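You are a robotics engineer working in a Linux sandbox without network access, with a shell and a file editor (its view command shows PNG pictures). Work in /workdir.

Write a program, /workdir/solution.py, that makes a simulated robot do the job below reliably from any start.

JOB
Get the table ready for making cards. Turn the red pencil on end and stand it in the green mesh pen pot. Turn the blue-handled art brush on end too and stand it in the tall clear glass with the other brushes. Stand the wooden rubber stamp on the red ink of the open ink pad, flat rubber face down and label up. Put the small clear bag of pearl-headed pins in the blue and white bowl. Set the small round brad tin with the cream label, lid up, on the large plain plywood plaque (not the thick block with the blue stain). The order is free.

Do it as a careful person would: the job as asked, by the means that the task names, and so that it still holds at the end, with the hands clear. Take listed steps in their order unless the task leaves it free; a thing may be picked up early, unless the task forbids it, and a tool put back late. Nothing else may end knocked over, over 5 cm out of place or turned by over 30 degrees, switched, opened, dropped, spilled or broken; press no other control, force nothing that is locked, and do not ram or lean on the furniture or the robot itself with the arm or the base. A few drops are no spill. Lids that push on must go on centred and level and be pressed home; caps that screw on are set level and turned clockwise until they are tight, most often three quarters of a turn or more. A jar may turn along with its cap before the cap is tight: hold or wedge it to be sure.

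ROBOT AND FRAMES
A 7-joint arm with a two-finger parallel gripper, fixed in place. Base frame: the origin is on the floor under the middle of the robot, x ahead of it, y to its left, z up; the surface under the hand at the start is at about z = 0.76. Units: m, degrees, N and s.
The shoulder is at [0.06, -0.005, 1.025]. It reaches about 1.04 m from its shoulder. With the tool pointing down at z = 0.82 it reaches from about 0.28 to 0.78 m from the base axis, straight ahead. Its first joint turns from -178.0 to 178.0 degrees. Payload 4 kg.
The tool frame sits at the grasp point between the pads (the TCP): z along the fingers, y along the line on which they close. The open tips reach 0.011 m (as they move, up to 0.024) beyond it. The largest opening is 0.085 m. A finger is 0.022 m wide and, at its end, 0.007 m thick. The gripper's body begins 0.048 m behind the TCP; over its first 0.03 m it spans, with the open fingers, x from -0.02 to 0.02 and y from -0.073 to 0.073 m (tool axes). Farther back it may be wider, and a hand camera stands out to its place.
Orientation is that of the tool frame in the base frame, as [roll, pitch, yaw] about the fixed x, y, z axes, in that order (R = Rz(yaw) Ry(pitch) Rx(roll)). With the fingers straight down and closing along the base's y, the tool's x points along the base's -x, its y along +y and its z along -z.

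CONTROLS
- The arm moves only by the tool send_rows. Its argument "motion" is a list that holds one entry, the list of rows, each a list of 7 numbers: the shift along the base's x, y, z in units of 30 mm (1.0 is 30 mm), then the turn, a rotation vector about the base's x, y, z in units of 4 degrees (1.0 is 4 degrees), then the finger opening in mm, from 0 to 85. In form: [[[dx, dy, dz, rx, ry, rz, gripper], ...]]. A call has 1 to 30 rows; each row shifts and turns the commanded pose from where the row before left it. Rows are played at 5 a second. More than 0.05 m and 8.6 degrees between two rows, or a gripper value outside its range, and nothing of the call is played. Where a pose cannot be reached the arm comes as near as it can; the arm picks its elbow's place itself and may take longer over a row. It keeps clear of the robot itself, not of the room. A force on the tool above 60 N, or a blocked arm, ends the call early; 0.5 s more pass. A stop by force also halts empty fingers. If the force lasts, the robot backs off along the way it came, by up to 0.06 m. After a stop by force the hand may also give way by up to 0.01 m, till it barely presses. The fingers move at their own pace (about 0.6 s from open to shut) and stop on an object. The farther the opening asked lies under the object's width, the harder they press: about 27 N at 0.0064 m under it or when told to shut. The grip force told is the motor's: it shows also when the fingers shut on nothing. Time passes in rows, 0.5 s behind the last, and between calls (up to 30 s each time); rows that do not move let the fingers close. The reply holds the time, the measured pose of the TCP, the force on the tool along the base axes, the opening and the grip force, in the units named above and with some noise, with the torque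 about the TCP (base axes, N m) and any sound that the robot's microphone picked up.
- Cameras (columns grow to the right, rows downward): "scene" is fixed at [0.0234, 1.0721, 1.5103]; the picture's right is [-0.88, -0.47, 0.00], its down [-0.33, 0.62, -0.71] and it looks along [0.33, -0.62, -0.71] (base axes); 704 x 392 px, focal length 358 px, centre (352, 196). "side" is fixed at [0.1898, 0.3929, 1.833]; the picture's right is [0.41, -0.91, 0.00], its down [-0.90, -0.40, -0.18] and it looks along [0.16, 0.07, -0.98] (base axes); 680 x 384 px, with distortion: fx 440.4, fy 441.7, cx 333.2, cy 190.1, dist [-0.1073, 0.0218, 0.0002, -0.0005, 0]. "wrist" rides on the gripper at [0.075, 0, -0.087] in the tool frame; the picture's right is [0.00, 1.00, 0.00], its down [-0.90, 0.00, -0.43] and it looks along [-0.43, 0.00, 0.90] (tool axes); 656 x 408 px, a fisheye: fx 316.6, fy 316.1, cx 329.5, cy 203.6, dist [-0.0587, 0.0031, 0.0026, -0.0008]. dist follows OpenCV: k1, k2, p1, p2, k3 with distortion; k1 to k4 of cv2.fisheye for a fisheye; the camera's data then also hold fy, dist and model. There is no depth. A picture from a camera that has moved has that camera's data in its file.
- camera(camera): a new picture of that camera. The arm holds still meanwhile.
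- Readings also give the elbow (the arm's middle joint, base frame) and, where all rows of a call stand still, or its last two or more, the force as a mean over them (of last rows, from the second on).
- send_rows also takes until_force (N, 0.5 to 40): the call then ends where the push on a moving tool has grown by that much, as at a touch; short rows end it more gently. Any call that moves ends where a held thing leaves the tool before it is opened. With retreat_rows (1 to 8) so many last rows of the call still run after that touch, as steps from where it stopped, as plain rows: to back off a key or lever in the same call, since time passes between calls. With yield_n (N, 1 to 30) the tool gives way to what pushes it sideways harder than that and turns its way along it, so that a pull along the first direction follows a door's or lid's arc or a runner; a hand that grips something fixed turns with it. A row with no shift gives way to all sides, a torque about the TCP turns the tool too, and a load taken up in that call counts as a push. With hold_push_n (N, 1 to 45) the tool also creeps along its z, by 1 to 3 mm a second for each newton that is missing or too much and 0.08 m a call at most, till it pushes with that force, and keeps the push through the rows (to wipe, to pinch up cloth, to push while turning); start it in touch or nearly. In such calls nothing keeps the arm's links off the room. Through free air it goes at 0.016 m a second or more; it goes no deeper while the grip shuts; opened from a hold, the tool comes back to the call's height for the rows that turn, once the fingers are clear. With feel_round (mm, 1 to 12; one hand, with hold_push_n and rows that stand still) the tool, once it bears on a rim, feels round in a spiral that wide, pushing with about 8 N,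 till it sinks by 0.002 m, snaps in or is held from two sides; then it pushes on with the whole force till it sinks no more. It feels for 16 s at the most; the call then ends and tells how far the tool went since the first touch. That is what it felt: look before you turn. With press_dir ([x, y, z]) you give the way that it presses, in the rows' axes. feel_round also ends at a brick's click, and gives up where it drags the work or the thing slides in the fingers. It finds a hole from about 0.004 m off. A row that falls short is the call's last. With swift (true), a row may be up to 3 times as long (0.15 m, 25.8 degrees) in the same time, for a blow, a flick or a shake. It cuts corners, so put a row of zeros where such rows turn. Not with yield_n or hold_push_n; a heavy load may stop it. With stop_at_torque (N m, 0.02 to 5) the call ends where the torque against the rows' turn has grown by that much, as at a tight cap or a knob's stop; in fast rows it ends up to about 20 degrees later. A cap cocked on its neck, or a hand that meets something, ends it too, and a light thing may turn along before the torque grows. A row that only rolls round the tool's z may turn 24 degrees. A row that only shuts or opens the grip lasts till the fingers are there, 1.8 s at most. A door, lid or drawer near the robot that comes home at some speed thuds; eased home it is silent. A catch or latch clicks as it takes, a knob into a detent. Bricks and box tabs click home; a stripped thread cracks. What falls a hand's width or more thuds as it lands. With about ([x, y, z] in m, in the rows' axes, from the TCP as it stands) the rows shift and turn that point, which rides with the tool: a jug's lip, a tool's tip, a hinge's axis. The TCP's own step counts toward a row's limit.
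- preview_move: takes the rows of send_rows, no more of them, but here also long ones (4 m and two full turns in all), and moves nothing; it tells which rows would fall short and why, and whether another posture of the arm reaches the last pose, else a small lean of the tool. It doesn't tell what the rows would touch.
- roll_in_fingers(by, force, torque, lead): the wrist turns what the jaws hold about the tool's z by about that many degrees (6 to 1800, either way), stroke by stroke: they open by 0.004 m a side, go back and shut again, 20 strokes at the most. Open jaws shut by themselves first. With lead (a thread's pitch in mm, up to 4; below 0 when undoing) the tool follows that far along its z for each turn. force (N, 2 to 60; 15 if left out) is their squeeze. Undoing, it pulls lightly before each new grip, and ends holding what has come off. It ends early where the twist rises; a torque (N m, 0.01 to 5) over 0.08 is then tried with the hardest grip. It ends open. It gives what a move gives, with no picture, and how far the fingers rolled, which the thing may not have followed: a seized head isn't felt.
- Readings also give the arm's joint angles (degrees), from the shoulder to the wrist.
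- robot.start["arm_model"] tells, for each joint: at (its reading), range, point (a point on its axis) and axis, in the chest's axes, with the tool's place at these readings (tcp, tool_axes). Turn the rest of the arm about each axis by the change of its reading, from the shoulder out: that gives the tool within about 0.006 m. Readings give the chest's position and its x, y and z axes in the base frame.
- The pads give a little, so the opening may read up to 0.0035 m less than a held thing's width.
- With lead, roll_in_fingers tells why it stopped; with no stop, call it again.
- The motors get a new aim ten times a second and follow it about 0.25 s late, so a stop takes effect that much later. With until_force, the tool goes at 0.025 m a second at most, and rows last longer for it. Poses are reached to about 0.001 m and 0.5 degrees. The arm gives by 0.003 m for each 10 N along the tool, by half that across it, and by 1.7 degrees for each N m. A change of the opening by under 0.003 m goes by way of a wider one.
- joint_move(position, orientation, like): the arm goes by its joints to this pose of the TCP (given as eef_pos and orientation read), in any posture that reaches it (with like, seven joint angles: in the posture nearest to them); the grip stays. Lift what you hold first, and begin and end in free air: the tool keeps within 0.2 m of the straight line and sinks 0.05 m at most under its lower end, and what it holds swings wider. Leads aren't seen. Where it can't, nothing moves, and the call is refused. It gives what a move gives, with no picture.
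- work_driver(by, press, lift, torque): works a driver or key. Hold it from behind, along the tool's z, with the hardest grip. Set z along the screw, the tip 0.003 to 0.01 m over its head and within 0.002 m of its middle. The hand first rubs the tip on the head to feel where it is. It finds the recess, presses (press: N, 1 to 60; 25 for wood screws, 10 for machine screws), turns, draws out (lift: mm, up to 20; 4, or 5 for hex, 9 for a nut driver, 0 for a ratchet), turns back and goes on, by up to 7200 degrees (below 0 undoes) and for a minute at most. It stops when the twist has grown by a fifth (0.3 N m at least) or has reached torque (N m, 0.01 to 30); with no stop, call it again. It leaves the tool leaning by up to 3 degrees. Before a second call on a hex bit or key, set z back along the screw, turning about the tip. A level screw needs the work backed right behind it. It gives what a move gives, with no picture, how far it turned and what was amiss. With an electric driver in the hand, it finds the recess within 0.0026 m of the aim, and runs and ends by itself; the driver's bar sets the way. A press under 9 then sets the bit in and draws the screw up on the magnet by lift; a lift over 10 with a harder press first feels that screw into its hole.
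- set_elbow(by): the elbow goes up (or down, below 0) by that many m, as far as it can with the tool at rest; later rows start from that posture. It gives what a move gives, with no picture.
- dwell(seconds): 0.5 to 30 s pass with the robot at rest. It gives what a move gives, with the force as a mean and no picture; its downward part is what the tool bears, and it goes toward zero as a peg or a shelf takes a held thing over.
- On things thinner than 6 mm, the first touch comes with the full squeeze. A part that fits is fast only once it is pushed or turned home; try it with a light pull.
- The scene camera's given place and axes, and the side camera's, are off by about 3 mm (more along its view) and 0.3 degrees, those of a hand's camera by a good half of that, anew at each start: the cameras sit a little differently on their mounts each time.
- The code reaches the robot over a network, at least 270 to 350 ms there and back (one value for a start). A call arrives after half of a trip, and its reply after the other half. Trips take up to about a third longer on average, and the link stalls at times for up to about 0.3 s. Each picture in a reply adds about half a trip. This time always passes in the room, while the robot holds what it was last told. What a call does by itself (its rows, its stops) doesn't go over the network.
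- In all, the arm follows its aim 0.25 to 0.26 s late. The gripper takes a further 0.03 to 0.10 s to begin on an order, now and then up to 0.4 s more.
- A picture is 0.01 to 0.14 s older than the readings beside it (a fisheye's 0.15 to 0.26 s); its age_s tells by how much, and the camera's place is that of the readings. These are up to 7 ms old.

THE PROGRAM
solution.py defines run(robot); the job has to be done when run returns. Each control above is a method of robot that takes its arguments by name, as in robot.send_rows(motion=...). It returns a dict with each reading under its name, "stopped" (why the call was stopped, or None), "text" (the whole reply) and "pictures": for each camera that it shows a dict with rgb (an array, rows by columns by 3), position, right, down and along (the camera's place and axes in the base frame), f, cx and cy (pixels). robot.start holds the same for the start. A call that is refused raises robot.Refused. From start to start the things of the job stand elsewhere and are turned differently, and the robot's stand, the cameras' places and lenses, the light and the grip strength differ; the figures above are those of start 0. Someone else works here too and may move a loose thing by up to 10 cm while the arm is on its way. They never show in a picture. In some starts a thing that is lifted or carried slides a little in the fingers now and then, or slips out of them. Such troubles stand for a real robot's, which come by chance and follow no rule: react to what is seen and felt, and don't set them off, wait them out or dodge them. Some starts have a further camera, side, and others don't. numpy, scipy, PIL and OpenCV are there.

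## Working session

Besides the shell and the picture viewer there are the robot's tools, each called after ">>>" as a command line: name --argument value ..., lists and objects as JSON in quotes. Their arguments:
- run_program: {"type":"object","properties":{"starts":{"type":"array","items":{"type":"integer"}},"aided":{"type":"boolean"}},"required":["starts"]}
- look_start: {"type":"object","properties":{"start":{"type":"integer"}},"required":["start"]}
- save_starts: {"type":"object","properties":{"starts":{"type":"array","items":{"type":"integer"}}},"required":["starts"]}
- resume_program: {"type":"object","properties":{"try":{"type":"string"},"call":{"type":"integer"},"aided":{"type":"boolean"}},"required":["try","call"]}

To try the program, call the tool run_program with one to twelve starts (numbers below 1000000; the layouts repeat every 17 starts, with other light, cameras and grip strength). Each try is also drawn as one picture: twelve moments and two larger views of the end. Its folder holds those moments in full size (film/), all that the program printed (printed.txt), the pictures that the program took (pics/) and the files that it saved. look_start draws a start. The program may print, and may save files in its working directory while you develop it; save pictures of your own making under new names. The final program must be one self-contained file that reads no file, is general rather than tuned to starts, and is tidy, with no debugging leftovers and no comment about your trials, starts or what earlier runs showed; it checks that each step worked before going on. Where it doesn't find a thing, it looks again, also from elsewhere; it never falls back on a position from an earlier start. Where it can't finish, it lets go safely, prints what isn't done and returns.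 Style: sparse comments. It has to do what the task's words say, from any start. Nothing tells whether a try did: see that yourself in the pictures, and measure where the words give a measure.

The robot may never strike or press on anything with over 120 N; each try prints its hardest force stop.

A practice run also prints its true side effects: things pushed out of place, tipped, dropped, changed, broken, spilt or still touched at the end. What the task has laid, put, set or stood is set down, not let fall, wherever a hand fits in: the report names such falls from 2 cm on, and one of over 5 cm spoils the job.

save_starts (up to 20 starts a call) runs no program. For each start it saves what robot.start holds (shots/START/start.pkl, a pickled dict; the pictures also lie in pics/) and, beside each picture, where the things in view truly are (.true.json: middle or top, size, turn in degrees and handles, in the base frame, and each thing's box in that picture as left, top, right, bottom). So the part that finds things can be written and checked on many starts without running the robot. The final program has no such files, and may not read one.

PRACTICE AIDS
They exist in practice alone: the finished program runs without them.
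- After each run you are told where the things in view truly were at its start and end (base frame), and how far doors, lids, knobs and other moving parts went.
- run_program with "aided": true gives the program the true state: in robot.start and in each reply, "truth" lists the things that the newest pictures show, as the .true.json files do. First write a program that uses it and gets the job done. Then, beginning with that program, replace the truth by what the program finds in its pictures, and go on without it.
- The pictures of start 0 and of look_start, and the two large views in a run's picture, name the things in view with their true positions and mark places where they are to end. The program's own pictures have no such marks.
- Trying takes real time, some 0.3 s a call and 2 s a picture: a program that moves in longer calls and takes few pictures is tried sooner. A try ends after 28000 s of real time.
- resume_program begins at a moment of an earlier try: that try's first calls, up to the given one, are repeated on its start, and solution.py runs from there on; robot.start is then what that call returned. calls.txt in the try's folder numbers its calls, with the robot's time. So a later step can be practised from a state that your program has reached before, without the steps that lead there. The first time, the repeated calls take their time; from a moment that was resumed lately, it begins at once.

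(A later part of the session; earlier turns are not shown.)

View /workdir/v/ends.png

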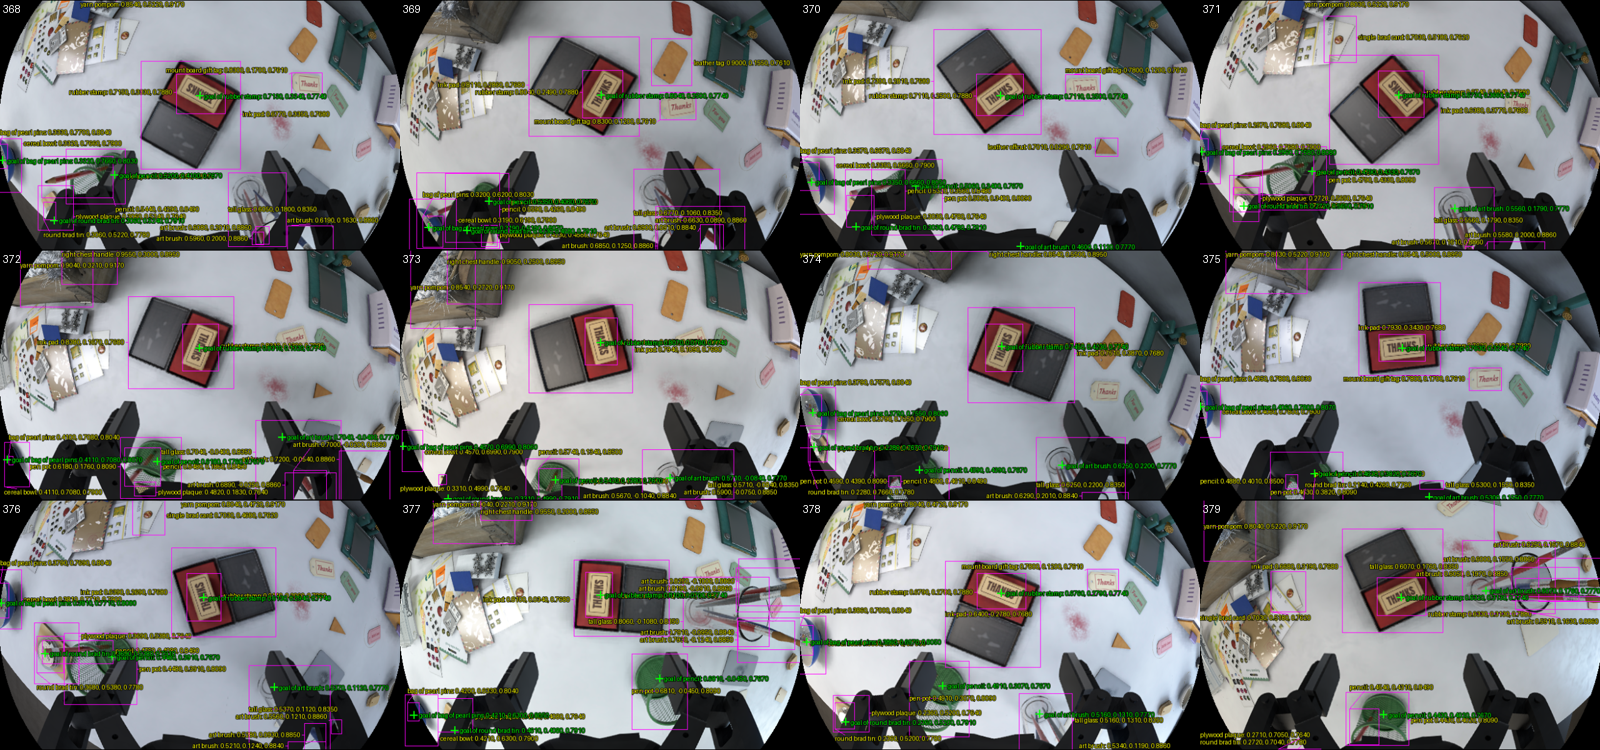

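>>> run_program --starts '[380,381,382,383,384,385,394,411,428,395]'

```text
start 380: the program ran to its end; ended at 490 s after 250 calls; force stops 0; side effects: none; picture: runs/035_start380/film.png
truly, at the start (base frame, m): pencil middle [0.216, 0.191, 0.764], turned 85.0 degrees; pen pot middle [0.47, 0.41, 0.809], turned -90.0 degrees; art brush middle [0.29, 0.389, 0.765], turned 13.0 degrees; tall glass middle [0.655, 0.153, 0.835], turned -161.0 degrees; rubber stamp middle [0.443, 0.312, 0.774], turned 63.0 degrees; ink pad top [0.618, 0.271, 0.774], turned -41.0 degrees; bag of pearl pins middle [0.441, 0.561, 0.783], turned 144.0 degrees; cereal bowl middle [0.368, 0.838, 0.79], turned -48.0 degrees; round brad tin middle [0.606, 0.522, 0.769], turned -138.0 degrees; plywood plaque middle [0.229, 0.532, 0.764], turned 103.0 degrees
truly, at the end (base frame, m): pencil middle [0.496, 0.428, 0.849], turned 31.0 degrees; pen pot middle [0.47, 0.41, 0.809], turned -90.0 degrees; art brush middle [0.656, 0.174, 0.886], turned 81.0 degrees; tall glass middle [0.655, 0.153, 0.835], turned -161.0 degrees; rubber stamp middle [0.618, 0.271, 0.788], turned -41.0 degrees; ink pad top [0.618, 0.271, 0.774], turned -41.0 degrees; bag of pearl pins middle [0.369, 0.838, 0.804], turned 159.0 degrees; cereal bowl middle [0.368, 0.837, 0.79], turned -48.0 degrees; round brad tin middle [0.23, 0.532, 0.778], turned -109.0 degrees; plywood plaque middle [0.229, 0.532, 0.764], turned 103.0 degrees; art brush middle [0.638, 0.14, 0.886], turned -143.0 degrees; art brush middle [0.647, 0.133, 0.886], turned -112.0 degrees; art brush middle [0.673, 0.143, 0.884], turned -67.0 degrees; ink pad middle [0.642, 0.299, 0.768], turned -41.0 degrees; grey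 mount board middle [0.595, 0.05, 0.761], turned -97.0 degrees; cream mount board middle [0.5, 0.05, 0.761], turned -81.0 degrees
truly, parts that move: charm organiser right clip turns from 0 (shut) to 100 (open) degrees: -0 at the start, -0 to -0 on the way, -0 at the end; charm organiser left clip turns from 0 (shut) to 100 (open) degrees: -0 at the start, -0 to -0 on the way, -0 at the end
[67] All five things are in their places.

start 381: the program ran to its end; ended at 469 s after 241 calls; force stops 0; side effects: none; picture: runs/035_start381/film.png
truly, at the start (base frame, m): pencil middle [0.36, 0.457, 0.764], turned 172.0 degrees; pen pot middle [0.533, 0.357, 0.809], turned -119.0 degrees; art brush middle [0.388, 0.192, 0.765], turned 120.0 degrees; tall glass middle [0.706, 0.161, 0.835], turned -64.0 degrees; rubber stamp middle [0.506, 0.224, 0.774], turned -159.0 degrees; ink pad top [0.805, 0.397, 0.774], turned -170.0 degrees; bag of pearl pins middle [0.458, 0.533, 0.783], turned -124.0 degrees; cereal bowl middle [0.297, 0.866, 0.79], turned 87.0 degrees; round brad tin middle [0.656, 0.522, 0.769], turned -138.0 degrees; plywood plaque middle [0.441, 0.674, 0.764], turned 65.0 degrees
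truly, at the end (base frame, m): pencil middle [0.558, 0.375, 0.849], turned 37.0 degrees; pen pot middle [0.533, 0.357, 0.809], turned -119.0 degrees; art brush middle [0.685, 0.162, 0.886], turned 179.0 degrees; tall glass middle [0.706, 0.161, 0.835], turned -64.0 degrees; rubber stamp middle [0.805, 0.398, 0.788], turned -171.0 degrees; ink pad top [0.805, 0.396, 0.774], turned -170.0 degrees; bag of pearl pins middle [0.299, 0.871, 0.804], turned -23.0 degrees; cereal bowl middle [0.297, 0.866, 0.79], turned 87.0 degrees; round brad tin middle [0.442, 0.673, 0.778], turned -119.0 degrees; plywood plaque middle [0.441, 0.674, 0.764], turned 65.0 degrees; yarn pompom middle [0.854, 0.522, 0.917], turned -91.0 degrees; art brush middle [0.713, 0.179, 0.884], turned 30.0 degrees; ink pad middle [0.811, 0.361, 0.768], turned -170.0 degrees; right chest handle middle [0.905, 0.5, 0.895], turned to 70.0 degrees (shut -50.0, open 78.0); art brush middle [0.727, 0.155, 0.886], turned -15.0 degrees; art brush middle [0.72, 0.146, 0.886], turned -46.0 degrees
truly, parts that move: right chest buckle turns from 170 (shut) to 0 (open) degrees: 22 at the start, 22 to 22 on the way, 22 at the end; right chest handle turns from -50 (shut) to 78 (open) degrees: 70 at the start, 70 to 70 on the way, 70 at the end; charm organiser right clip turns from 0 (shut) to 100 (open) degrees: -0 at the start, -0 to -0 on the way, -0 at the end; charm organiser left clip turns from 0 (shut) to 100 (open) degrees: -0 at the start, -0 to -0 on the way, -0 at the end
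[69] All five things are in their places.

start 382: the program ran to its end; ended at 527 s after 252 calls; force stops 0; side effects: none; picture: runs/035_start382/film.png
truly, at the start (base frame, m): pencil middle [0.296, 0.193, 0.764], turned -117.0 degrees; pen pot middle [0.493, 0.244, 0.809], turned 91.0 degrees; art brush middle [0.394, 0.212, 0.765], turned -97.0 degrees; tall glass middle [0.619, 0.107, 0.835], turned 105.0 degrees; rubber stamp middle [0.479, 0.105, 0.774], turned 94.0 degrees; ink pad top [0.649, 0.222, 0.774], turned -94.0 degrees; bag of pearl pins middle [0.599, 0.368, 0.783], turned 159.0 degrees; cereal bowl middle [0.26, 0.756, 0.79], turned 147.0 degrees; round brad tin middle [0.606, 0.472, 0.769], turned -138.0 degrees; plywood plaque middle [0.275, 0.505, 0.764], turned -170.0 degrees
truly, at the end (base frame, m): pencil middle [0.509, 0.27, 0.849], turned -121.0 degrees; pen pot middle [0.493, 0.244, 0.809], turned 91.0 degrees; art brush middle [0.632, 0.091, 0.885], turned -56.0 degrees; tall glass middle [0.619, 0.107, 0.835], turned 105.0 degrees; rubber stamp middle [0.645, 0.22, 0.788], turned -87.0 degrees; ink pad top [0.649, 0.222, 0.774], turned -94.0 degrees; bag of pearl pins middle [0.26, 0.758, 0.803], turned 167.0 degrees; cereal bowl middle [0.26, 0.757, 0.79], turned 146.0 degrees; round brad tin middle [0.276, 0.505, 0.778], turned -112.0 degrees; plywood plaque middle [0.275, 0.505, 0.764], turned -170.0 degrees; art brush middle [0.608, 0.125, 0.886], turned 123.0 degrees; art brush middle [0.6, 0.116, 0.886], turned 154.0 degrees; art brush middle [0.608, 0.09, 0.884], turned -161.0 degrees; ink pad middle [0.685, 0.219, 0.768], turned -94.0 degrees; mount board gift tag middle [0.78, 0.12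, 0.761], turned -62.0 degrees; yarn pompom middle [0.803, 0.472, 0.917], turned -91.0 degrees
truly, parts that move: right chest buckle turns from 170 (shut) to 0 (open) degrees: 22 at the start, 22 to 22 on the way, 22 at the end; charm organiser right clip turns from 0 (shut) to 100 (open) degrees: -0 at the start, -0 to -0 on the way, -0 at the end; charm organiser left clip turns from 0 (shut) to 100 (open) degrees: -0 at the start, -0 to -0 on the way, -0 at the end; right chest handle turns from -50 (shut) to 78 (open) degrees: 70 at the start, 70 to 70 on the way, 70 at the end
[24] bag: things have been moved
[66] All five things are in their places.

start 383: the program ran to its end; ended at 856 s after 415 calls; force stops 0; side effects: none; picture: runs/035_start383/film.png
truly, at the start (base frame, m): pencil middle [0.285, 0.442, 0.764], turned 152.0 degrees; pen pot middle [0.579, 0.441, 0.809], turned 169.0 degrees; art brush middle [0.458, 0.313, 0.765], turned 83.0 degrees; tall glass middle [0.725, 0.232, 0.835], turned -129.0 degrees; rubber stamp middle [0.527, 0.26, 0.774], turned -150.0 degrees; ink pad top [0.831, 0.347, 0.774], turned 91.0 degrees; bag of pearl pins middle [0.459, 0.629, 0.783], turned 33.0 degrees; cereal bowl middle [0.339, 0.78, 0.79], turned -17.0 degrees; round brad tin middle [0.656, 0.572, 0.769], turned -138.0 degrees; plywood plaque middle [0.3, 0.594, 0.764], turned 36.0 degrees; cream mount board middle [0.55, 0.1, 0.761], turned -81.0 degrees
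truly, at the end (base frame, m): pencil middle [0.604, 0.459, 0.85], turned -140.0 degrees; pen pot middle [0.579, 0.441, 0.809], turned 170.0 degrees; art brush middle [0.711, 0.248, 0.885], turned 132.0 degrees; tall glass middle [0.725, 0.232, 0.835], turned -129.0 degrees; rubber stamp middle [0.833, 0.348, 0.788], turned 79.0 degrees; ink pad top [0.831, 0.348, 0.774], turned 91.0 degrees; bag of pearl pins middle [0.34, 0.78, 0.803], turned 161.0 degrees; cereal bowl middle [0.339, 0.78, 0.79], turned -17.0 degrees; round brad tin middle [0.3, 0.594, 0.778], turned -114.0 degrees; plywood plaque middle [0.3, 0.594, 0.764], turned 36.0 degrees; art brush middle [0.745, 0.233, 0.884], turned -35.0 degrees; art brush middle [0.729, 0.211, 0.886], turned -80.0 degrees; art brush middle [0.717, 0.212, 0.886], turned -111.0 degrees; ink pad middle [0.795, 0.348, 0.768], turned 91.0 degrees; mount board gift tag middle [0.83, 0.22, 0.761], turned -62.0 degrees; leather tag middle [0.9, 0.255, 0.761], turned -12.0 degrees
truly, parts that move: right chest handle turns from -50 (shut) to 78 (open) degrees: 70 at the start, 70 to 70 on the way, 70 at the end; charm organiser right clip turns from 0 (shut) to 100 (open) degrees: -0 at the start, -0 to -0 on the way, -0 at the end
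[9] stamp: a move was stopped (stopped in row 1: the held thing left the tool; the commanded pose is now the measured one)
[14] stamp: a move was stopped (stopped in row 9: the held thing left the tool; the commanded pose is now the measured one)
[41] bag: a move was stopped (stopped in row 3: the held thing left the tool; the commanded pose is now the measured one)
[65] brush: a move was stopped (stopped in row 7: the held thing left the tool; the commanded pose is now the measured one)
[84] pencil: a move was stopped (stopped in row 1: the held thing left the tool; the commanded pose is now the measured one)
[103] All five things are in their places.

start 384: the program ran to its end; ended at 621 s after 300 calls; force stops 0; side effects: none; picture: runs/035_start384/film.png
truly, at the start (base frame, m): pencil middle [0.218, 0.503, 0.764], turned -97.0 degrees; pen pot middle [0.536, 0.444, 0.809], turned 103.0 degrees; art brush middle [0.328, 0.384, 0.765], turned 72.0 degrees; tall glass middle [0.656, 0.259, 0.835], turned -127.0 degrees; rubber stamp middle [0.523, 0.34, 0.774], turned -76.0 degrees; ink pad top [0.673, 0.426, 0.774], turned -87.0 degrees; bag of pearl pins middle [0.43, 0.464, 0.783], turned -58.0 degrees; cereal bowl middle [0.3, 0.799, 0.79], turned 94.0 degrees; round brad tin middle [0.606, 0.572, 0.769], turned -138.0 degrees; plywood plaque middle [0.379, 0.639, 0.764], turned 9.0 degrees; art brush middle [0.649, 0.239, 0.886], turned -109.0 degrees; art brush middle [0.661, 0.238, 0.886], turned -78.0 degrees; art brush middle [0.676, 0.261, 0.884], turned -33.0 degrees; cream mount board middle [0.5, 0.1, 0.761], turned -81.0 degrees; grey mount board middle [0.595, 0.1, 0.761], turned -97.0 degrees; leather offcut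 middle [0.701, 0.129, 0.761], turned -70.0 degrees
truly, at the end (base frame, m): pencil middle [0.559, 0.466, 0.85], turned 40.0 degrees; pen pot middle [0.536, 0.444, 0.809], turned 103.0 degrees; art brush middle [0.645, 0.276, 0.885], turned 123.0 degrees; tall glass middle [0.656, 0.259, 0.835], turned -127.0 degrees; rubber stamp middle [0.674, 0.43, 0.788], turned -88.0 degrees; ink pad top [0.673, 0.427, 0.774], turned -87.0 degrees; bag of pearl pins middle [0.3, 0.8, 0.804], turned -17.0 degrees; cereal bowl middle [0.3, 0.799, 0.79], turned 94.0 degrees; round brad tin middle [0.377, 0.639, 0.778], turned -121.0 degrees; plywood plaque middle [0.379, 0.639, 0.764], turned 9.0 degrees; art brush middle [0.676, 0.261, 0.884], turned -33.0 degrees; art brush middle [0.649, 0.239, 0.886], turned -109.0 degrees; art brush middle [0.661, 0.238, 0.886], turned -78.0 degrees; ink pad middle [0.709, 0.428, 0.768], turned -87.0 degrees; yarn pompom middle [0.804, 0.572, 0.917], turned -91.0 degrees; single brad card middle [0.703, 0.568, 0.762], turned -81.0 degrees
truly, parts that move: charm organiser right clip turns from 0 (shut) to 100 (open) degrees: -0 at the start, -0 to -0 on the way, -0 at the end
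[75] All five things are in their places.

start 385: the program ran to its end; ended at 549 s after 274 calls; force stops 0; side effects: none; picture: runs/035_start385/film.png
truly, at the start (base frame, m): pencil middle [0.293, 0.147, 0.764], turned -3.0 degrees; pen pot middle [0.52, 0.41, 0.809], turned -90.0 degrees; art brush middle [0.349, 0.281, 0.765], turned -80.0 degrees; tall glass middle [0.605, 0.18, 0.835], turned 64.0 degrees; rubber stamp middle [0.493, 0.264, 0.774], turned 38.0 degrees; ink pad top [0.713, 0.334, 0.774], turned 88.0 degrees; bag of pearl pins middle [0.48, 0.505, 0.783], turned 108.0 degrees; cereal bowl middle [0.332, 0.766, 0.79], turned 73.0 degrees; round brad tin middle [0.656, 0.522, 0.769], turned -138.0 degrees; plywood plaque middle [0.306, 0.524, 0.764], turned -122.0 degrees; art brush middle [0.586, 0.174, 0.884], turned 158.0 degrees; art brush middle [0.596, 0.2, 0.886], turned 113.0 degrees; art brush middle [0.608, 0.201, 0.886], turned 82.0 degrees
truly, at the end (base frame, m): pencil middle [0.542, 0.432, 0.849], turned -137.0 degrees; pen pot middle [0.52, 0.41, 0.809], turned -90.0 degrees; art brush middle [0.614, 0.161, 0.885], turned -70.0 degrees; tall glass middle [0.605, 0.18, 0.835], turned 64.0 degrees; rubber stamp middle [0.715, 0.333, 0.788], turned 88.0 degrees; ink pad top [0.714, 0.334, 0.774], turned 88.0 degrees; bag of pearl pins middle [0.333, 0.766, 0.804], turned 157.0 degrees; cereal bowl middle [0.333, 0.766, 0.79], turned 74.0 degrees; round brad tin middle [0.307, 0.524, 0.778], turned -115.0 degrees; plywood plaque middle [0.306, 0.524, 0.764], turned -122.0 degrees; art brush middle [0.608, 0.201, 0.886], turned 82.0 degrees; art brush middle [0.596, 0.2, 0.886], turned 113.0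 degrees; art brush middle [0.586, 0.174, 0.884], turned 158.0 degrees; ink pad middle [0.678, 0.335, 0.768], turned 88.0 degrees; yarn pompom middle [0.854, 0.522, 0.917], turned -91.0 degrees; mount board gift tag middle [0.83, 0.17, 0.761], turned -62.0 degrees
truly, parts that move: charm organiser right clip turns from 0 (shut) to 100 (open) degrees: -0 at the start, -0 to -0 on the way, -0 at the end
[52] pencil: a move was stopped (stopped in row 3: the held thing left the tool; the commanded pose is now the measured one)
[71] All five things are in their places.

start 394: the program ran to its end; ended at 536 s after 279 calls; force stops 0; side effects: none; picture: runs/035_start394/film.png
truly, at the start (base frame, m): pencil middle [0.297, -0.148, 0.764], turned 99.0 degrees; pen pot middle [0.681, -0.045, 0.809], turned 2.0 degrees; art brush middle [0.506, 0.014, 0.765], turned -19.0 degrees; tall glass middle [0.806, -0.108, 0.835], turned 5.0 degrees; rubber stamp middle [0.587, -0.087, 0.774], turned -34.0 degrees; ink pad top [0.81, 0.07, 0.774], turned -179.0 degrees; bag of pearl pins middle [0.441, 0.273, 0.783], turned 173.0 degrees; cereal bowl middle [0.421, 0.63, 0.79], turned 2.0 degrees; round brad tin middle [0.706, 0.221, 0.769], turned -138.0 degrees; plywood plaque middle [0.461, 0.408, 0.764], turned -122.0 degrees; brad tin lid middle [0.706, 0.221, 0.777], turned -138.0 degrees; art brush middle [0.791, -0.095, 0.884], turned 99.0 degrees
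truly, at the end (base frame, m): pencil middle [0.709, -0.06, 0.849], turned 152.0 degrees; pen pot middle [0.681, -0.045, 0.809], turned 2.0 degrees; art brush middle [0.796, -0.127, 0.885], turned -127.0 degrees; tall glass middle [0.806, -0.108, 0.835], turned 5.0 degrees; rubber stamp middle [0.81, 0.068, 0.788], turned 1.0 degrees; ink pad top [0.81, 0.071, 0.774], turned -179.0 degrees; bag of pearl pins middle [0.421, 0.633, 0.804], turned -35.0 degrees; cereal bowl middle [0.421, 0.63, 0.79], turned 3.0 degrees; round brad tin middle [0.46, 0.406, 0.778], turned -111.0 degrees; plywood plaque middle [0.461, 0.408, 0.764], turned -122.0 degrees; art brush middle [0.791, -0.095, 0.884], turned 99.0 degrees; art brush middle [0.819, -0.091, 0.886], turned 54.0 degrees; art brush middle [0.825, -0.1, 0.886], turned 23.0 degrees; ink pad middle [0.81, 0.035, 0.768], turned -179.0 degrees; yarn pompom middle [0.904, 0.221, 0.917], turned -91.0 degrees; right chest handle middle [0.955, 0.2, 0.895], turned to 70.0 degrees (shut -50.0, open 78.0)
truly, parts that move: right chest buckle turns from 170 (shut) to 0 (open) degrees: 22 at the start, 22 to 22 on the way, 22 at the end; charm organiser right clip turns from 0 (shut) to 100 (open) degrees: -0 at the start, -0 to -0 on the way, -0 at the end; charm organiser lid turns from 0 (shut) to 165 (open) degrees: -0 at the start, -0 to -0 on the way, -0 at the end; charm organiser left clip turns from 0 (shut) to 100 (open) degrees: -0 at the start, -0 to -0 on the way, -0 at the end; right chest handle turns from -50 (shut) to 78 (open) degrees: 70 at the start, 70 to 70 on the way, 70 at the end; press lever turns from 0 (shut) to 95 (open) degrees: -0 at the start, -0 to -0 on the way, -0 at the end
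[24] bag: things have been moved
[40] brush: a move was stopped (stopped in row 12: the held thing left the tool; the commanded pose is now the measured one)
[73] All five things are in their places.

start 411: the program ran to its end; ended at 612 s after 316 calls; force stops 0; side effects: none; picture: runs/035_start411/film.png
truly, at the start (base frame, m): pencil middle [0.297, -0.148, 0.764], turned 99.0 degrees; pen pot middle [0.681, -0.045, 0.809], turned 2.0 degrees; art brush middle [0.506, 0.014, 0.765], turned -19.0 degrees; tall glass middle [0.806, -0.108, 0.835], turned 5.0 degrees; rubber stamp middle [0.587, -0.087, 0.774], turned -34.0 degrees; ink pad top [0.81, 0.07, 0.774], turned -179.0 degrees; bag of pearl pins middle [0.441, 0.273, 0.783], turned 173.0 degrees; cereal bowl middle [0.421, 0.63, 0.79], turned 2.0 degrees; round brad tin middle [0.706, 0.221, 0.769], turned -138.0 degrees; plywood plaque middle [0.461, 0.408, 0.764], turned -122.0 degrees
truly, at the end (base frame, m): pencil middle [0.714, -0.046, 0.85], turned 167.0 degrees; pen pot middle [0.682, -0.045, 0.809], turned 2.0 degrees; art brush middle [0.794, -0.125, 0.885], turned -139.0 degrees; tall glass middle [0.806, -0.108, 0.835], turned 5.0 degrees; rubber stamp middle [0.811, 0.075, 0.788], turned 0.0 degrees; ink pad top [0.809, 0.07, 0.774], turned -179.0 degrees; bag of pearl pins middle [0.421, 0.632, 0.804], turned -32.0 degrees; cereal bowl middle [0.421, 0.63, 0.79], turned 2.0 degrees; round brad tin middle [0.461, 0.407, 0.778], turned -111.0 degrees; plywood plaque middle [0.461, 0.408, 0.764], turned -122.0 degrees; art brush middle [0.791, -0.095, 0.884], turned 99.0 degrees; art brush middle [0.819, -0.091, 0.886], turned 54.0 degrees; art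 brush middle [0.825, -0.1, 0.886], turned 23.0 degrees; ink pad middle [0.81, 0.034, 0.768], turned -179.0 degrees; yarn pompom middle [0.904, 0.221, 0.917], turned -91.0 degrees; right chest handle middle [0.955, 0.2, 0.895], turned to 70.0 degrees (shut -50.0, open 78.0)
truly, parts that move: right chest buckle turns from 170 (shut) to 0 (open) degrees: 22 at the start, 22 to 22 on the way, 22 at the end; charm organiser right clip turns from 0 (shut) to 100 (open) degrees: -0 at the start, -0 to -0 on the way, -0 at the end; charm organiser left clip turns from 0 (shut) to 100 (open) degrees: -0 at the start, -0 to -0 on the way, -0 at the end; right chest handle turns from -50 (shut) to 78 (open) degrees: 70 at the start, 70 to 70 on the way, 70 at the end; press lever turns from 0 (shut) to 95 (open) degrees: -0 at the start, -0 to -0 on the way, -0 at the end; charm organiser lid turns from 0 (shut) to 165 (open) degrees: -0 at the start, -0 to -0 on the way, -0 at the end
[52] pencil: the pencil has slipped out of the fingers
[52] pencil: a move was stopped (stopped in row 1: the held thing left the tool; the commanded pose is now the measured one)
[83] All five things are in their places.

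start 428: the program ran to its end; ended at 556 s after 297 calls; force stops 0; side effects: none; picture: runs/035_start428/film.png
truly, at the start (base frame, m): pencil middle [0.297, -0.148, 0.764], turned 99.0 degrees; pen pot middle [0.681, -0.045, 0.809], turned 2.0 degrees; art brush middle [0.506, 0.014, 0.765], turned -19.0 degrees; tall glass middle [0.806, -0.108, 0.835], turned 5.0 degrees; rubber stamp middle [0.587, -0.087, 0.774], turned -34.0 degrees; ink pad top [0.81, 0.07, 0.774], turned -179.0 degrees; bag of pearl pins middle [0.441, 0.273, 0.783], turned 173.0 degrees; cereal bowl middle [0.421, 0.63, 0.79], turned 2.0 degrees; round brad tin middle [0.706, 0.221, 0.769], turned -138.0 degrees; plywood plaque middle [0.461, 0.408, 0.764], turned -122.0 degrees; brad tin lid middle [0.706, 0.221, 0.777], turned -138.0 degrees
truly, at the end (base frame, m): pencil middle [0.713, -0.047, 0.85], turned 165.0 degrees; pen pot middle [0.681, -0.045, 0.809], turned 2.0 degrees; art brush middle [0.799, -0.128, 0.886], turned -119.0 degrees; tall glass middle [0.806, -0.108, 0.835], turned 5.0 degrees; rubber stamp middle [0.81, 0.072, 0.788], turned 1.0 degrees; ink pad top [0.806, 0.07, 0.774], turned -179.0 degrees; bag of pearl pins middle [0.421, 0.632, 0.804], turned -33.0 degrees; cereal bowl middle [0.421, 0.63, 0.79], turned 2.0 degrees; round brad tin middle [0.46, 0.407, 0.778], turned -111.0 degrees; plywood plaque middle [0.461, 0.408, 0.764], turned -122.0 degrees; art brush middle [0.791, -0.095, 0.884], turned 99.0 degrees; art brush middle [0.819, -0.091, 0.886], turned 54.0 degrees; art brush middle [0.825, -0.1, 0.886], turned 23.0 degrees; ink pad middle [0.807, 0.034, 0.768], turned -179.0 degrees; yarn pompom middle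 [0.904, 0.221, 0.917], turned -91.0 degrees; right chest handle middle [0.955, 0.2, 0.895], turned to 70.0 degrees (shut -50.0, open 78.0)
truly, parts that move: right chest buckle turns from 170 (shut) to 0 (open) degrees: 22 at the start, 22 to 22 on the way, 22 at the end; right chest handle turns from -50 (shut) to 78 (open) degrees: 70 at the start, 70 to 70 on the way, 70 at the end; charm organiser right clip turns from 0 (shut) to 100 (open) degrees: -0 at the start, -0 to -0 on the way, -0 at the end; charm organiser lid turns from 0 (shut) to 165 (open) degrees: -0 at the start, -0 to -0 on the way, -0 at the end; charm organiser left clip turns from 0 (shut) to 100 (open) degrees: -0 at the start, -0 to -0 on the way, -0 at the end; press lever turns from 0 (shut) to 95 (open) degrees: -0 at the start, -0 to -0 on the way, -0 at the end
[11] stamp: the stamp did not come to rest where it should
[44] brush: a move was stopped (stopped in row 13: the held thing left the tool; the commanded pose is now the measured one)
[77] All five things are in their places.

start 395: the program ran to its end; ended at 674 s after 320 calls; force stops 0; side effects: none; picture: runs/035_start395/film.png
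truly, at the start (base frame, m): pencil middle [0.394, 0.301, 0.764], turned 78.0 degrees; pen pot middle [0.49, 0.306, 0.809], turned -93.0 degrees; art brush middle [0.318, 0.285, 0.765], turned 84.0 degrees; tall glass middle [0.516, 0.131, 0.835], turned -82.0 degrees; rubber stamp middle [0.47, 0.22, 0.774], turned -90.0 degrees; ink pad top [0.676, 0.279, 0.774], turned 93.0 degrees; bag of pearl pins middle [0.485, 0.437, 0.783], turned 115.0 degrees; cereal bowl middle [0.386, 0.697, 0.79], turned 166.0 degrees; round brad tin middle [0.606, 0.472, 0.769], turned -138.0 degrees; plywood plaque middle [0.236, 0.52, 0.764], turned -79.0 degrees; art brush middle [0.525, 0.112, 0.886], turned -64.0 degrees; art brush middle [0.534, 0.119, 0.886], turned -33.0 degrees; art brush middle [0.529, 0.146, 0.884], turned 13.0 degrees; cream mount board middle [0.5, 0.0, 0.761], turned -81.0 degrees; grey mount board middle [0.595, 0.0, 0.761], turned -97.0 degrees; leather offcut middle [0.701, 0.029, 0.761], turned -70.0 degrees
truly, at the end (base frame, m): pencil middle [0.499, 0.318, 0.834], turned -124.0 degrees; pen pot middle [0.49, 0.306, 0.809], turned -93.0 degrees; art brush middle [0.496, 0.137, 0.885], turned 157.0 degrees; tall glass middle [0.516, 0.131, 0.835], turned -82.0 degrees; rubber stamp middle [0.678, 0.277, 0.788], turned 94.0 degrees; ink pad top [0.677, 0.279, 0.774], turned 93.0 degrees; bag of pearl pins middle [0.387, 0.695, 0.804], turned -28.0 degrees; cereal bowl middle [0.386, 0.696, 0.79], turned 166.0 degrees; round brad tin middle [0.236, 0.519, 0.778], turned -108.0 degrees; plywood plaque middle [0.236, 0.52, 0.764], turned -79.0 degrees; art brush middle [0.529, 0.146, 0.884], turned 13.0 degrees; art brush middle [0.534, 0.119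, 0.886], turned -33.0 degrees; art brush middle [0.525, 0.112, 0.886], turned -64.0 degrees; ink pad middle [0.641, 0.277, 0.768], turned 93.0 degrees; yarn pompom middle [0.804, 0.472, 0.917], turned -91.0 degrees; mount board gift tag middle [0.78, 0.12, 0.761], turned -62.0 degrees
truly, parts that move: charm organiser right clip turns from 0 (shut) to 100 (open) degrees: -0 at the start, -0 to -0 on the way, -0 at the end
[45] brush: a move was stopped (stopped in row 8: the held thing left the tool; the commanded pose is now the measured one)
[72] pencil: the pencil has slipped out of the fingers
[82] All five things are in their places.
```

```bash
cd /workdir; grep -v "find" runs/035_start428/dev.txt | sed -n 1,34p | cut -c1-60,200-330 | cut -c1-190; echo ======; grep -v find runs/035_start428/dev.txt | sed -n 1,34p | grep -v feel | cut -c1-130 | tail -22; echo ======; grep "^\[5[0-4]\]" runs/035_start411/dev.txt | cut -c1-150; echo; grep -h "ROOM\|wild\|DBG\|unwind\|free\|leave edge" runs/035_start*/dev.txt | cut -c1-120
```

```text
[5]      camera [-1.6  0.  -2.1] 0.35
[5]      edge 0.28
[6]      refresh stamp ([0.59, -0.086, 0.76, 145.894], 1.0, 
[6]    grip stamp [  0.584  -0.082   0.792 325.894  38.     
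[7]      refresh stamp ([0.59, -0.086, 0.76, 145.894], 1.0, 
[8]      refresh stamp ([0.59, -0.087, 0.76, 146.222], 1.0, 
[9]      refresh stamp ([0.589, -0.086, 0.76, 146.222], 1.0,
[9]      width stamp 0.032 [0.3 0.6 0.5] tilt 37.8
[9]    way [ 0.805  0.073  0.807  0.644 37.8    0.3  ] 0.15 
[10]      refresh pad ([0.812, 0.073, 0.76, 180.218], 1.0, 0
[11]      refresh pad ([0.813, 0.071, 0.76, 181.542], 1.0, 0
[11]      feel: stopped in row 3: the force on the tool chan.4 -0.5]
[11]      landed stamp 0.02050032864910456
[11] !!! stamp: the stamp did not come to rest where it shou
[12]      refresh pad ([0.81, 0.072, 0.76, 180.596], 1.0, 0.
[12]    way [ 0.803  0.071  0.807  0.596 37.8    0.3  ] 0.13
[13]      refresh pad ([0.81, 0.072, 0.76, 180.785], 1.0, 0.
[14]      refresh pad ([0.813, 0.071, 0.76, 179.982], 1.0, 0
[14]      feel: stopped in row 5: the force on the tool chan 0.8]
[14]      landed stamp 0.01610032864910449
[15]      refresh pad ([0.808, 0.074, 0.76, 179.32], 1.0, 0.
[16]      refresh pad ([0.809, 0.072, 0.76, 181.022], 1.0, 0
[16]      refresh stamp ([0.812, 0.074, 0.774, 1.15], 1.0, 1
[16]      offsets stamp [0.0338 0.0173]
[17]      refresh tin ([0.708, 0.223, 0.76, 0.0], 1.0, 1.0, 
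[17]    grip tin [ 0.707  0.223  0.783 18.988 15.     0.   ]
[18]      refresh tin ([0.708, 0.223, 0.76, 0.0], 1.0, 1.0, 
[19]      refresh tin ([0.708, 0.223, 0.76, 0.0], 1.0, 1.0, 
[20]      refresh tin ([0.708, 0.222, 0.76, 0.0], 1.0, 1.0, 
[20]      width tin 0.072 [-0.8  0.4  0.1] tilt 15.0
[20]    way [ 0.461  0.409  0.793 45.58  15.     0.2  ] 0.0 
[21]      refresh plaque ([0.461, 0.409, 0.76, 57.827], 1.0,
[22]      refresh plaque ([0.461, 0.408, 0.76, 57.827], 1.0,
[22]      feel: stopped in row 8: the force on the tool chan 1.3]
======
[10]      refresh pad ([0.812, 0.073, 0.76, 180.218], 1.0, 0.32, 1.69, 0.8)
[11]      refresh pad ([0.813, 0.071, 0.76, 181.542], 1.0, 0.14, 1.44, 1.9)
[11]      landed stamp 0.02050032864910456
[11] !!! stamp: the stamp did not come to rest where it should
[12]      refresh pad ([0.81, 0.072, 0.76, 180.596], 1.0, 0.56, 1.66, 3.3)
[12]    way [ 0.803  0.071  0.807  0.596 37.8    0.3  ] 0.13 [ 32.  48.  42.  91. -73.  24.  52.]
[13]      refresh pad ([0.81, 0.072, 0.76, 180.785], 1.0, 0.32, 1.72, 0.3)
[14]      refresh pad ([0.813, 0.071, 0.76, 179.982], 1.0, 0.12, 1.1, 2.6)
[14]      landed stamp 0.01610032864910449
[15]      refresh pad ([0.808, 0.074, 0.76, 179.32], 1.0, 0.19, 1.57, 5.7)
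[16]      refresh pad ([0.809, 0.072, 0.76, 181.022], 1.0, 0.95, 1.61, 1.9)
[16]      refresh stamp ([0.812, 0.074, 0.774, 1.15], 1.0, 1.0, 1.69, 1.2)
[16]      offsets stamp [0.0338 0.0173]
[17]      refresh tin ([0.708, 0.223, 0.76, 0.0], 1.0, 1.0, 1.08, 1.2)
[17]    grip tin [ 0.707  0.223  0.783 18.988 15.     0.   ] 0.0 122.5
[18]      refresh tin ([0.708, 0.223, 0.76, 0.0], 1.0, 1.0, 1.01, 0.3)
[19]      refresh tin ([0.708, 0.223, 0.76, 0.0], 1.0, 1.0, 0.84, 0.3)
[20]      refresh tin ([0.708, 0.222, 0.76, 0.0], 1.0, 1.0, 0.69, 0.4)
[20]      width tin 0.072 [-0.8  0.4  0.1] tilt 15.0
[20]    way [ 0.461  0.409  0.793 45.58  15.     0.2  ] 0.0 [ 75.  39.  46. 101. -44.  43.  38.]
[21]      refresh plaque ([0.461, 0.409, 0.76, 57.827], 1.0, 0.55, 0.88, 0.6)
[22]      refresh plaque ([0.461, 0.408, 0.76, 57.827], 1.0, 0.37, 0.92, 0.6)
======
[50]      refresh pencil ([0.296, -0.149, 0.76, 99.999], 1.0, 1.0, 2.06, 2.9)
[51]      refresh pencil ([0.298, -0.147, 0.76, 98.534], 1.0, 1.0, 2.56, 2.1)
[51]      feel: stopped in row 8: the force on the tool changed by as much as was asked; the commanded pose now lies on the row's line, as far along a
[52]      refresh pencil ([0.298, -0.147, 0.76, 98.734], 1.0, 1.0, 2.49, 0.4)
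[52]      width pencil 0.0076 [ 0.2 -1.1 -0.7] tilt 47.9
[52] !!! pencil: the pencil has slipped out of the fingers
[52] !!! pencil: a move was stopped (stopped in row 1: the held thing left the tool; the commanded pose is now the measured one)
[52]      swing 3 
[53]      refresh pencil ([0.293, -0.148, 0.76, 103.897], 1.0, 1.0, 2.75, 1.9)
[53]    grip pencil [  0.309  -0.211   0.786 103.897  48.      0.   ] 0.03 439.5
[53]      swing 1 
[54]      refresh pencil ([0.292, -0.15, 0.76, 104.067], 1.0, 1.0, 2.87, 2.6)

[52]      leave edge 0.073
[51]      wild -90.0
[51]      unwind [ -61.   34.  -98.  120. -146.  -28.    2.]
[51]      ROOM -6.0 0.135 [-63.1, 34.4, -103.6, 114.7, -147.7, -35.0, 2.8]
[-1]      wild -38.0
[-1]      ROOM -15.0 -0.051 [-54.5, -38.9, -66.6, 80.0, -24.7, 106.8, -63.4]
[-1]      ROOM -2.0 0.044 [-92.4, -47.3, -99.0, 59.0, -73.1, 91.6, 59.7]
[-1]      unwind [-92. -47. -99.  59. -73.  92.  60.]
[-1]      ROOM -45.0 0.02 [-96.2, -4.5, -142.9, 73.6, -21.5, 82.1, 41.4]
[84]      leave edge 0.047
[88]      leave edge 0.046
[56]      leave edge 0.064
[44]      ROOM -2.0 -0.008 [-20.9, -19.1, -35.9, 123.8, -16.3, 62.2, 24.1]
[44]      unwind [-21. -19. -36. 124. -16.  62.  24.]
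[44]      ROOM -2.0 -0.008 [-20.9, -19.1, -35.9, 123.8, -16.3, 62.1, 24.2]
[48]      leave edge 0.041
[44]      ROOM -3.0 0.136 [-57.1, 75.6, -61.1, 67.6, 9.9, 84.7, 111.0]
[44]      unwind [-57.  76. -61.  68.  10.  85. 111.]
[58]      leave edge 0.086
[56]      leave edge 0.089
[48]      ROOM -5.0 0.135 [-63.2, 74.8, -64.3, 79.9, 13.6, 81.8, 110.5]
[48]      unwind [-63.  75. -64.  80.  14.  82. 110.]
[48]      ROOM -2.0 0.135 [-63.8, 62.3, -70.4, 74.6, 4.4, 93.3, 103.8]
[62]      leave edge 0.085
```

```bash
cd /workdir && ls && wc -l src/* && cat build.sh
```

```text
build.sh
build_aided.sh
camtrue.pkl
data.py
dbg.py
dev.txt
endpics.py
ev.py
final_v1.py
final_v2.py
layouts.py
mkprobe.py
mock.py
mont.py
pics
probe_body.py
runs
shots
solution.py
src
src_bak1
src_bak10
src_bak11
src_bak2
src_bak3
src_bak4
src_bak5
src_bak6
src_bak7
src_bak8
src_bak9
start0
sub.py
t1.py
t10.py
t11.py
t12.py
t13.py
t14.py
t15.py
t16.py
t17.py
t18.py
t19.py
t2.py
t20.py
t21.py
t22.py
t23.py
t24.py
t25.py
t26.py
t27.py
t28.py
t29.py
t3.py
t30.py
t31.py
t32.py
t33.py
t34.py
t35.py
t36.py
t37.py
t38.py
t39.py
t4.py
t40.py
t41.py
t42.py
t43.py
t44.py
t45.py
t46.py
t47.py
t48.py
t49.py
t5.py
t50.py
t51.py
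t52.py
t53.py
t54.py
t55.py
t6.py
t60.py
t61.py
t62.py
t63.py
t64.py
t65.py
t66.py
t67.py
t68.py
t6b.py
t7.py
t70.py
t71.py
t72.py
t73.py
t74.py
t75.py
t8.py
t80.py
t81.py
t82.py
t9.py
v
vis.py
   386 src/a_geometry.py
   143 src/b_view.py
   451 src/c_eyes.py
   123 src/c_things.py
    92 src/d_pilot.py
   182 src/e_plan.py
   508 src/f_job.py
    25 src/x_dev.py
    32 src/x_fallen_probe.py
     8 src/x_probe.py
    44 src/x_truth_eyes.py
  1994 total
#!/bin/bash
# build.sh dev | final
cd /workdir
F="src/a_geometry.py src/b_view.py src/c_things.py src/c_eyes.py src/d_pilot.py src/e_plan.py src/f_job.py"
if [ "$1" = dev ]; then cat $F src/x_dev.py > solution.py; else cat $F | grep -v '# dev$' > solution.py; fi
python3 -c "import solution" && wc -l solution.py && date
```

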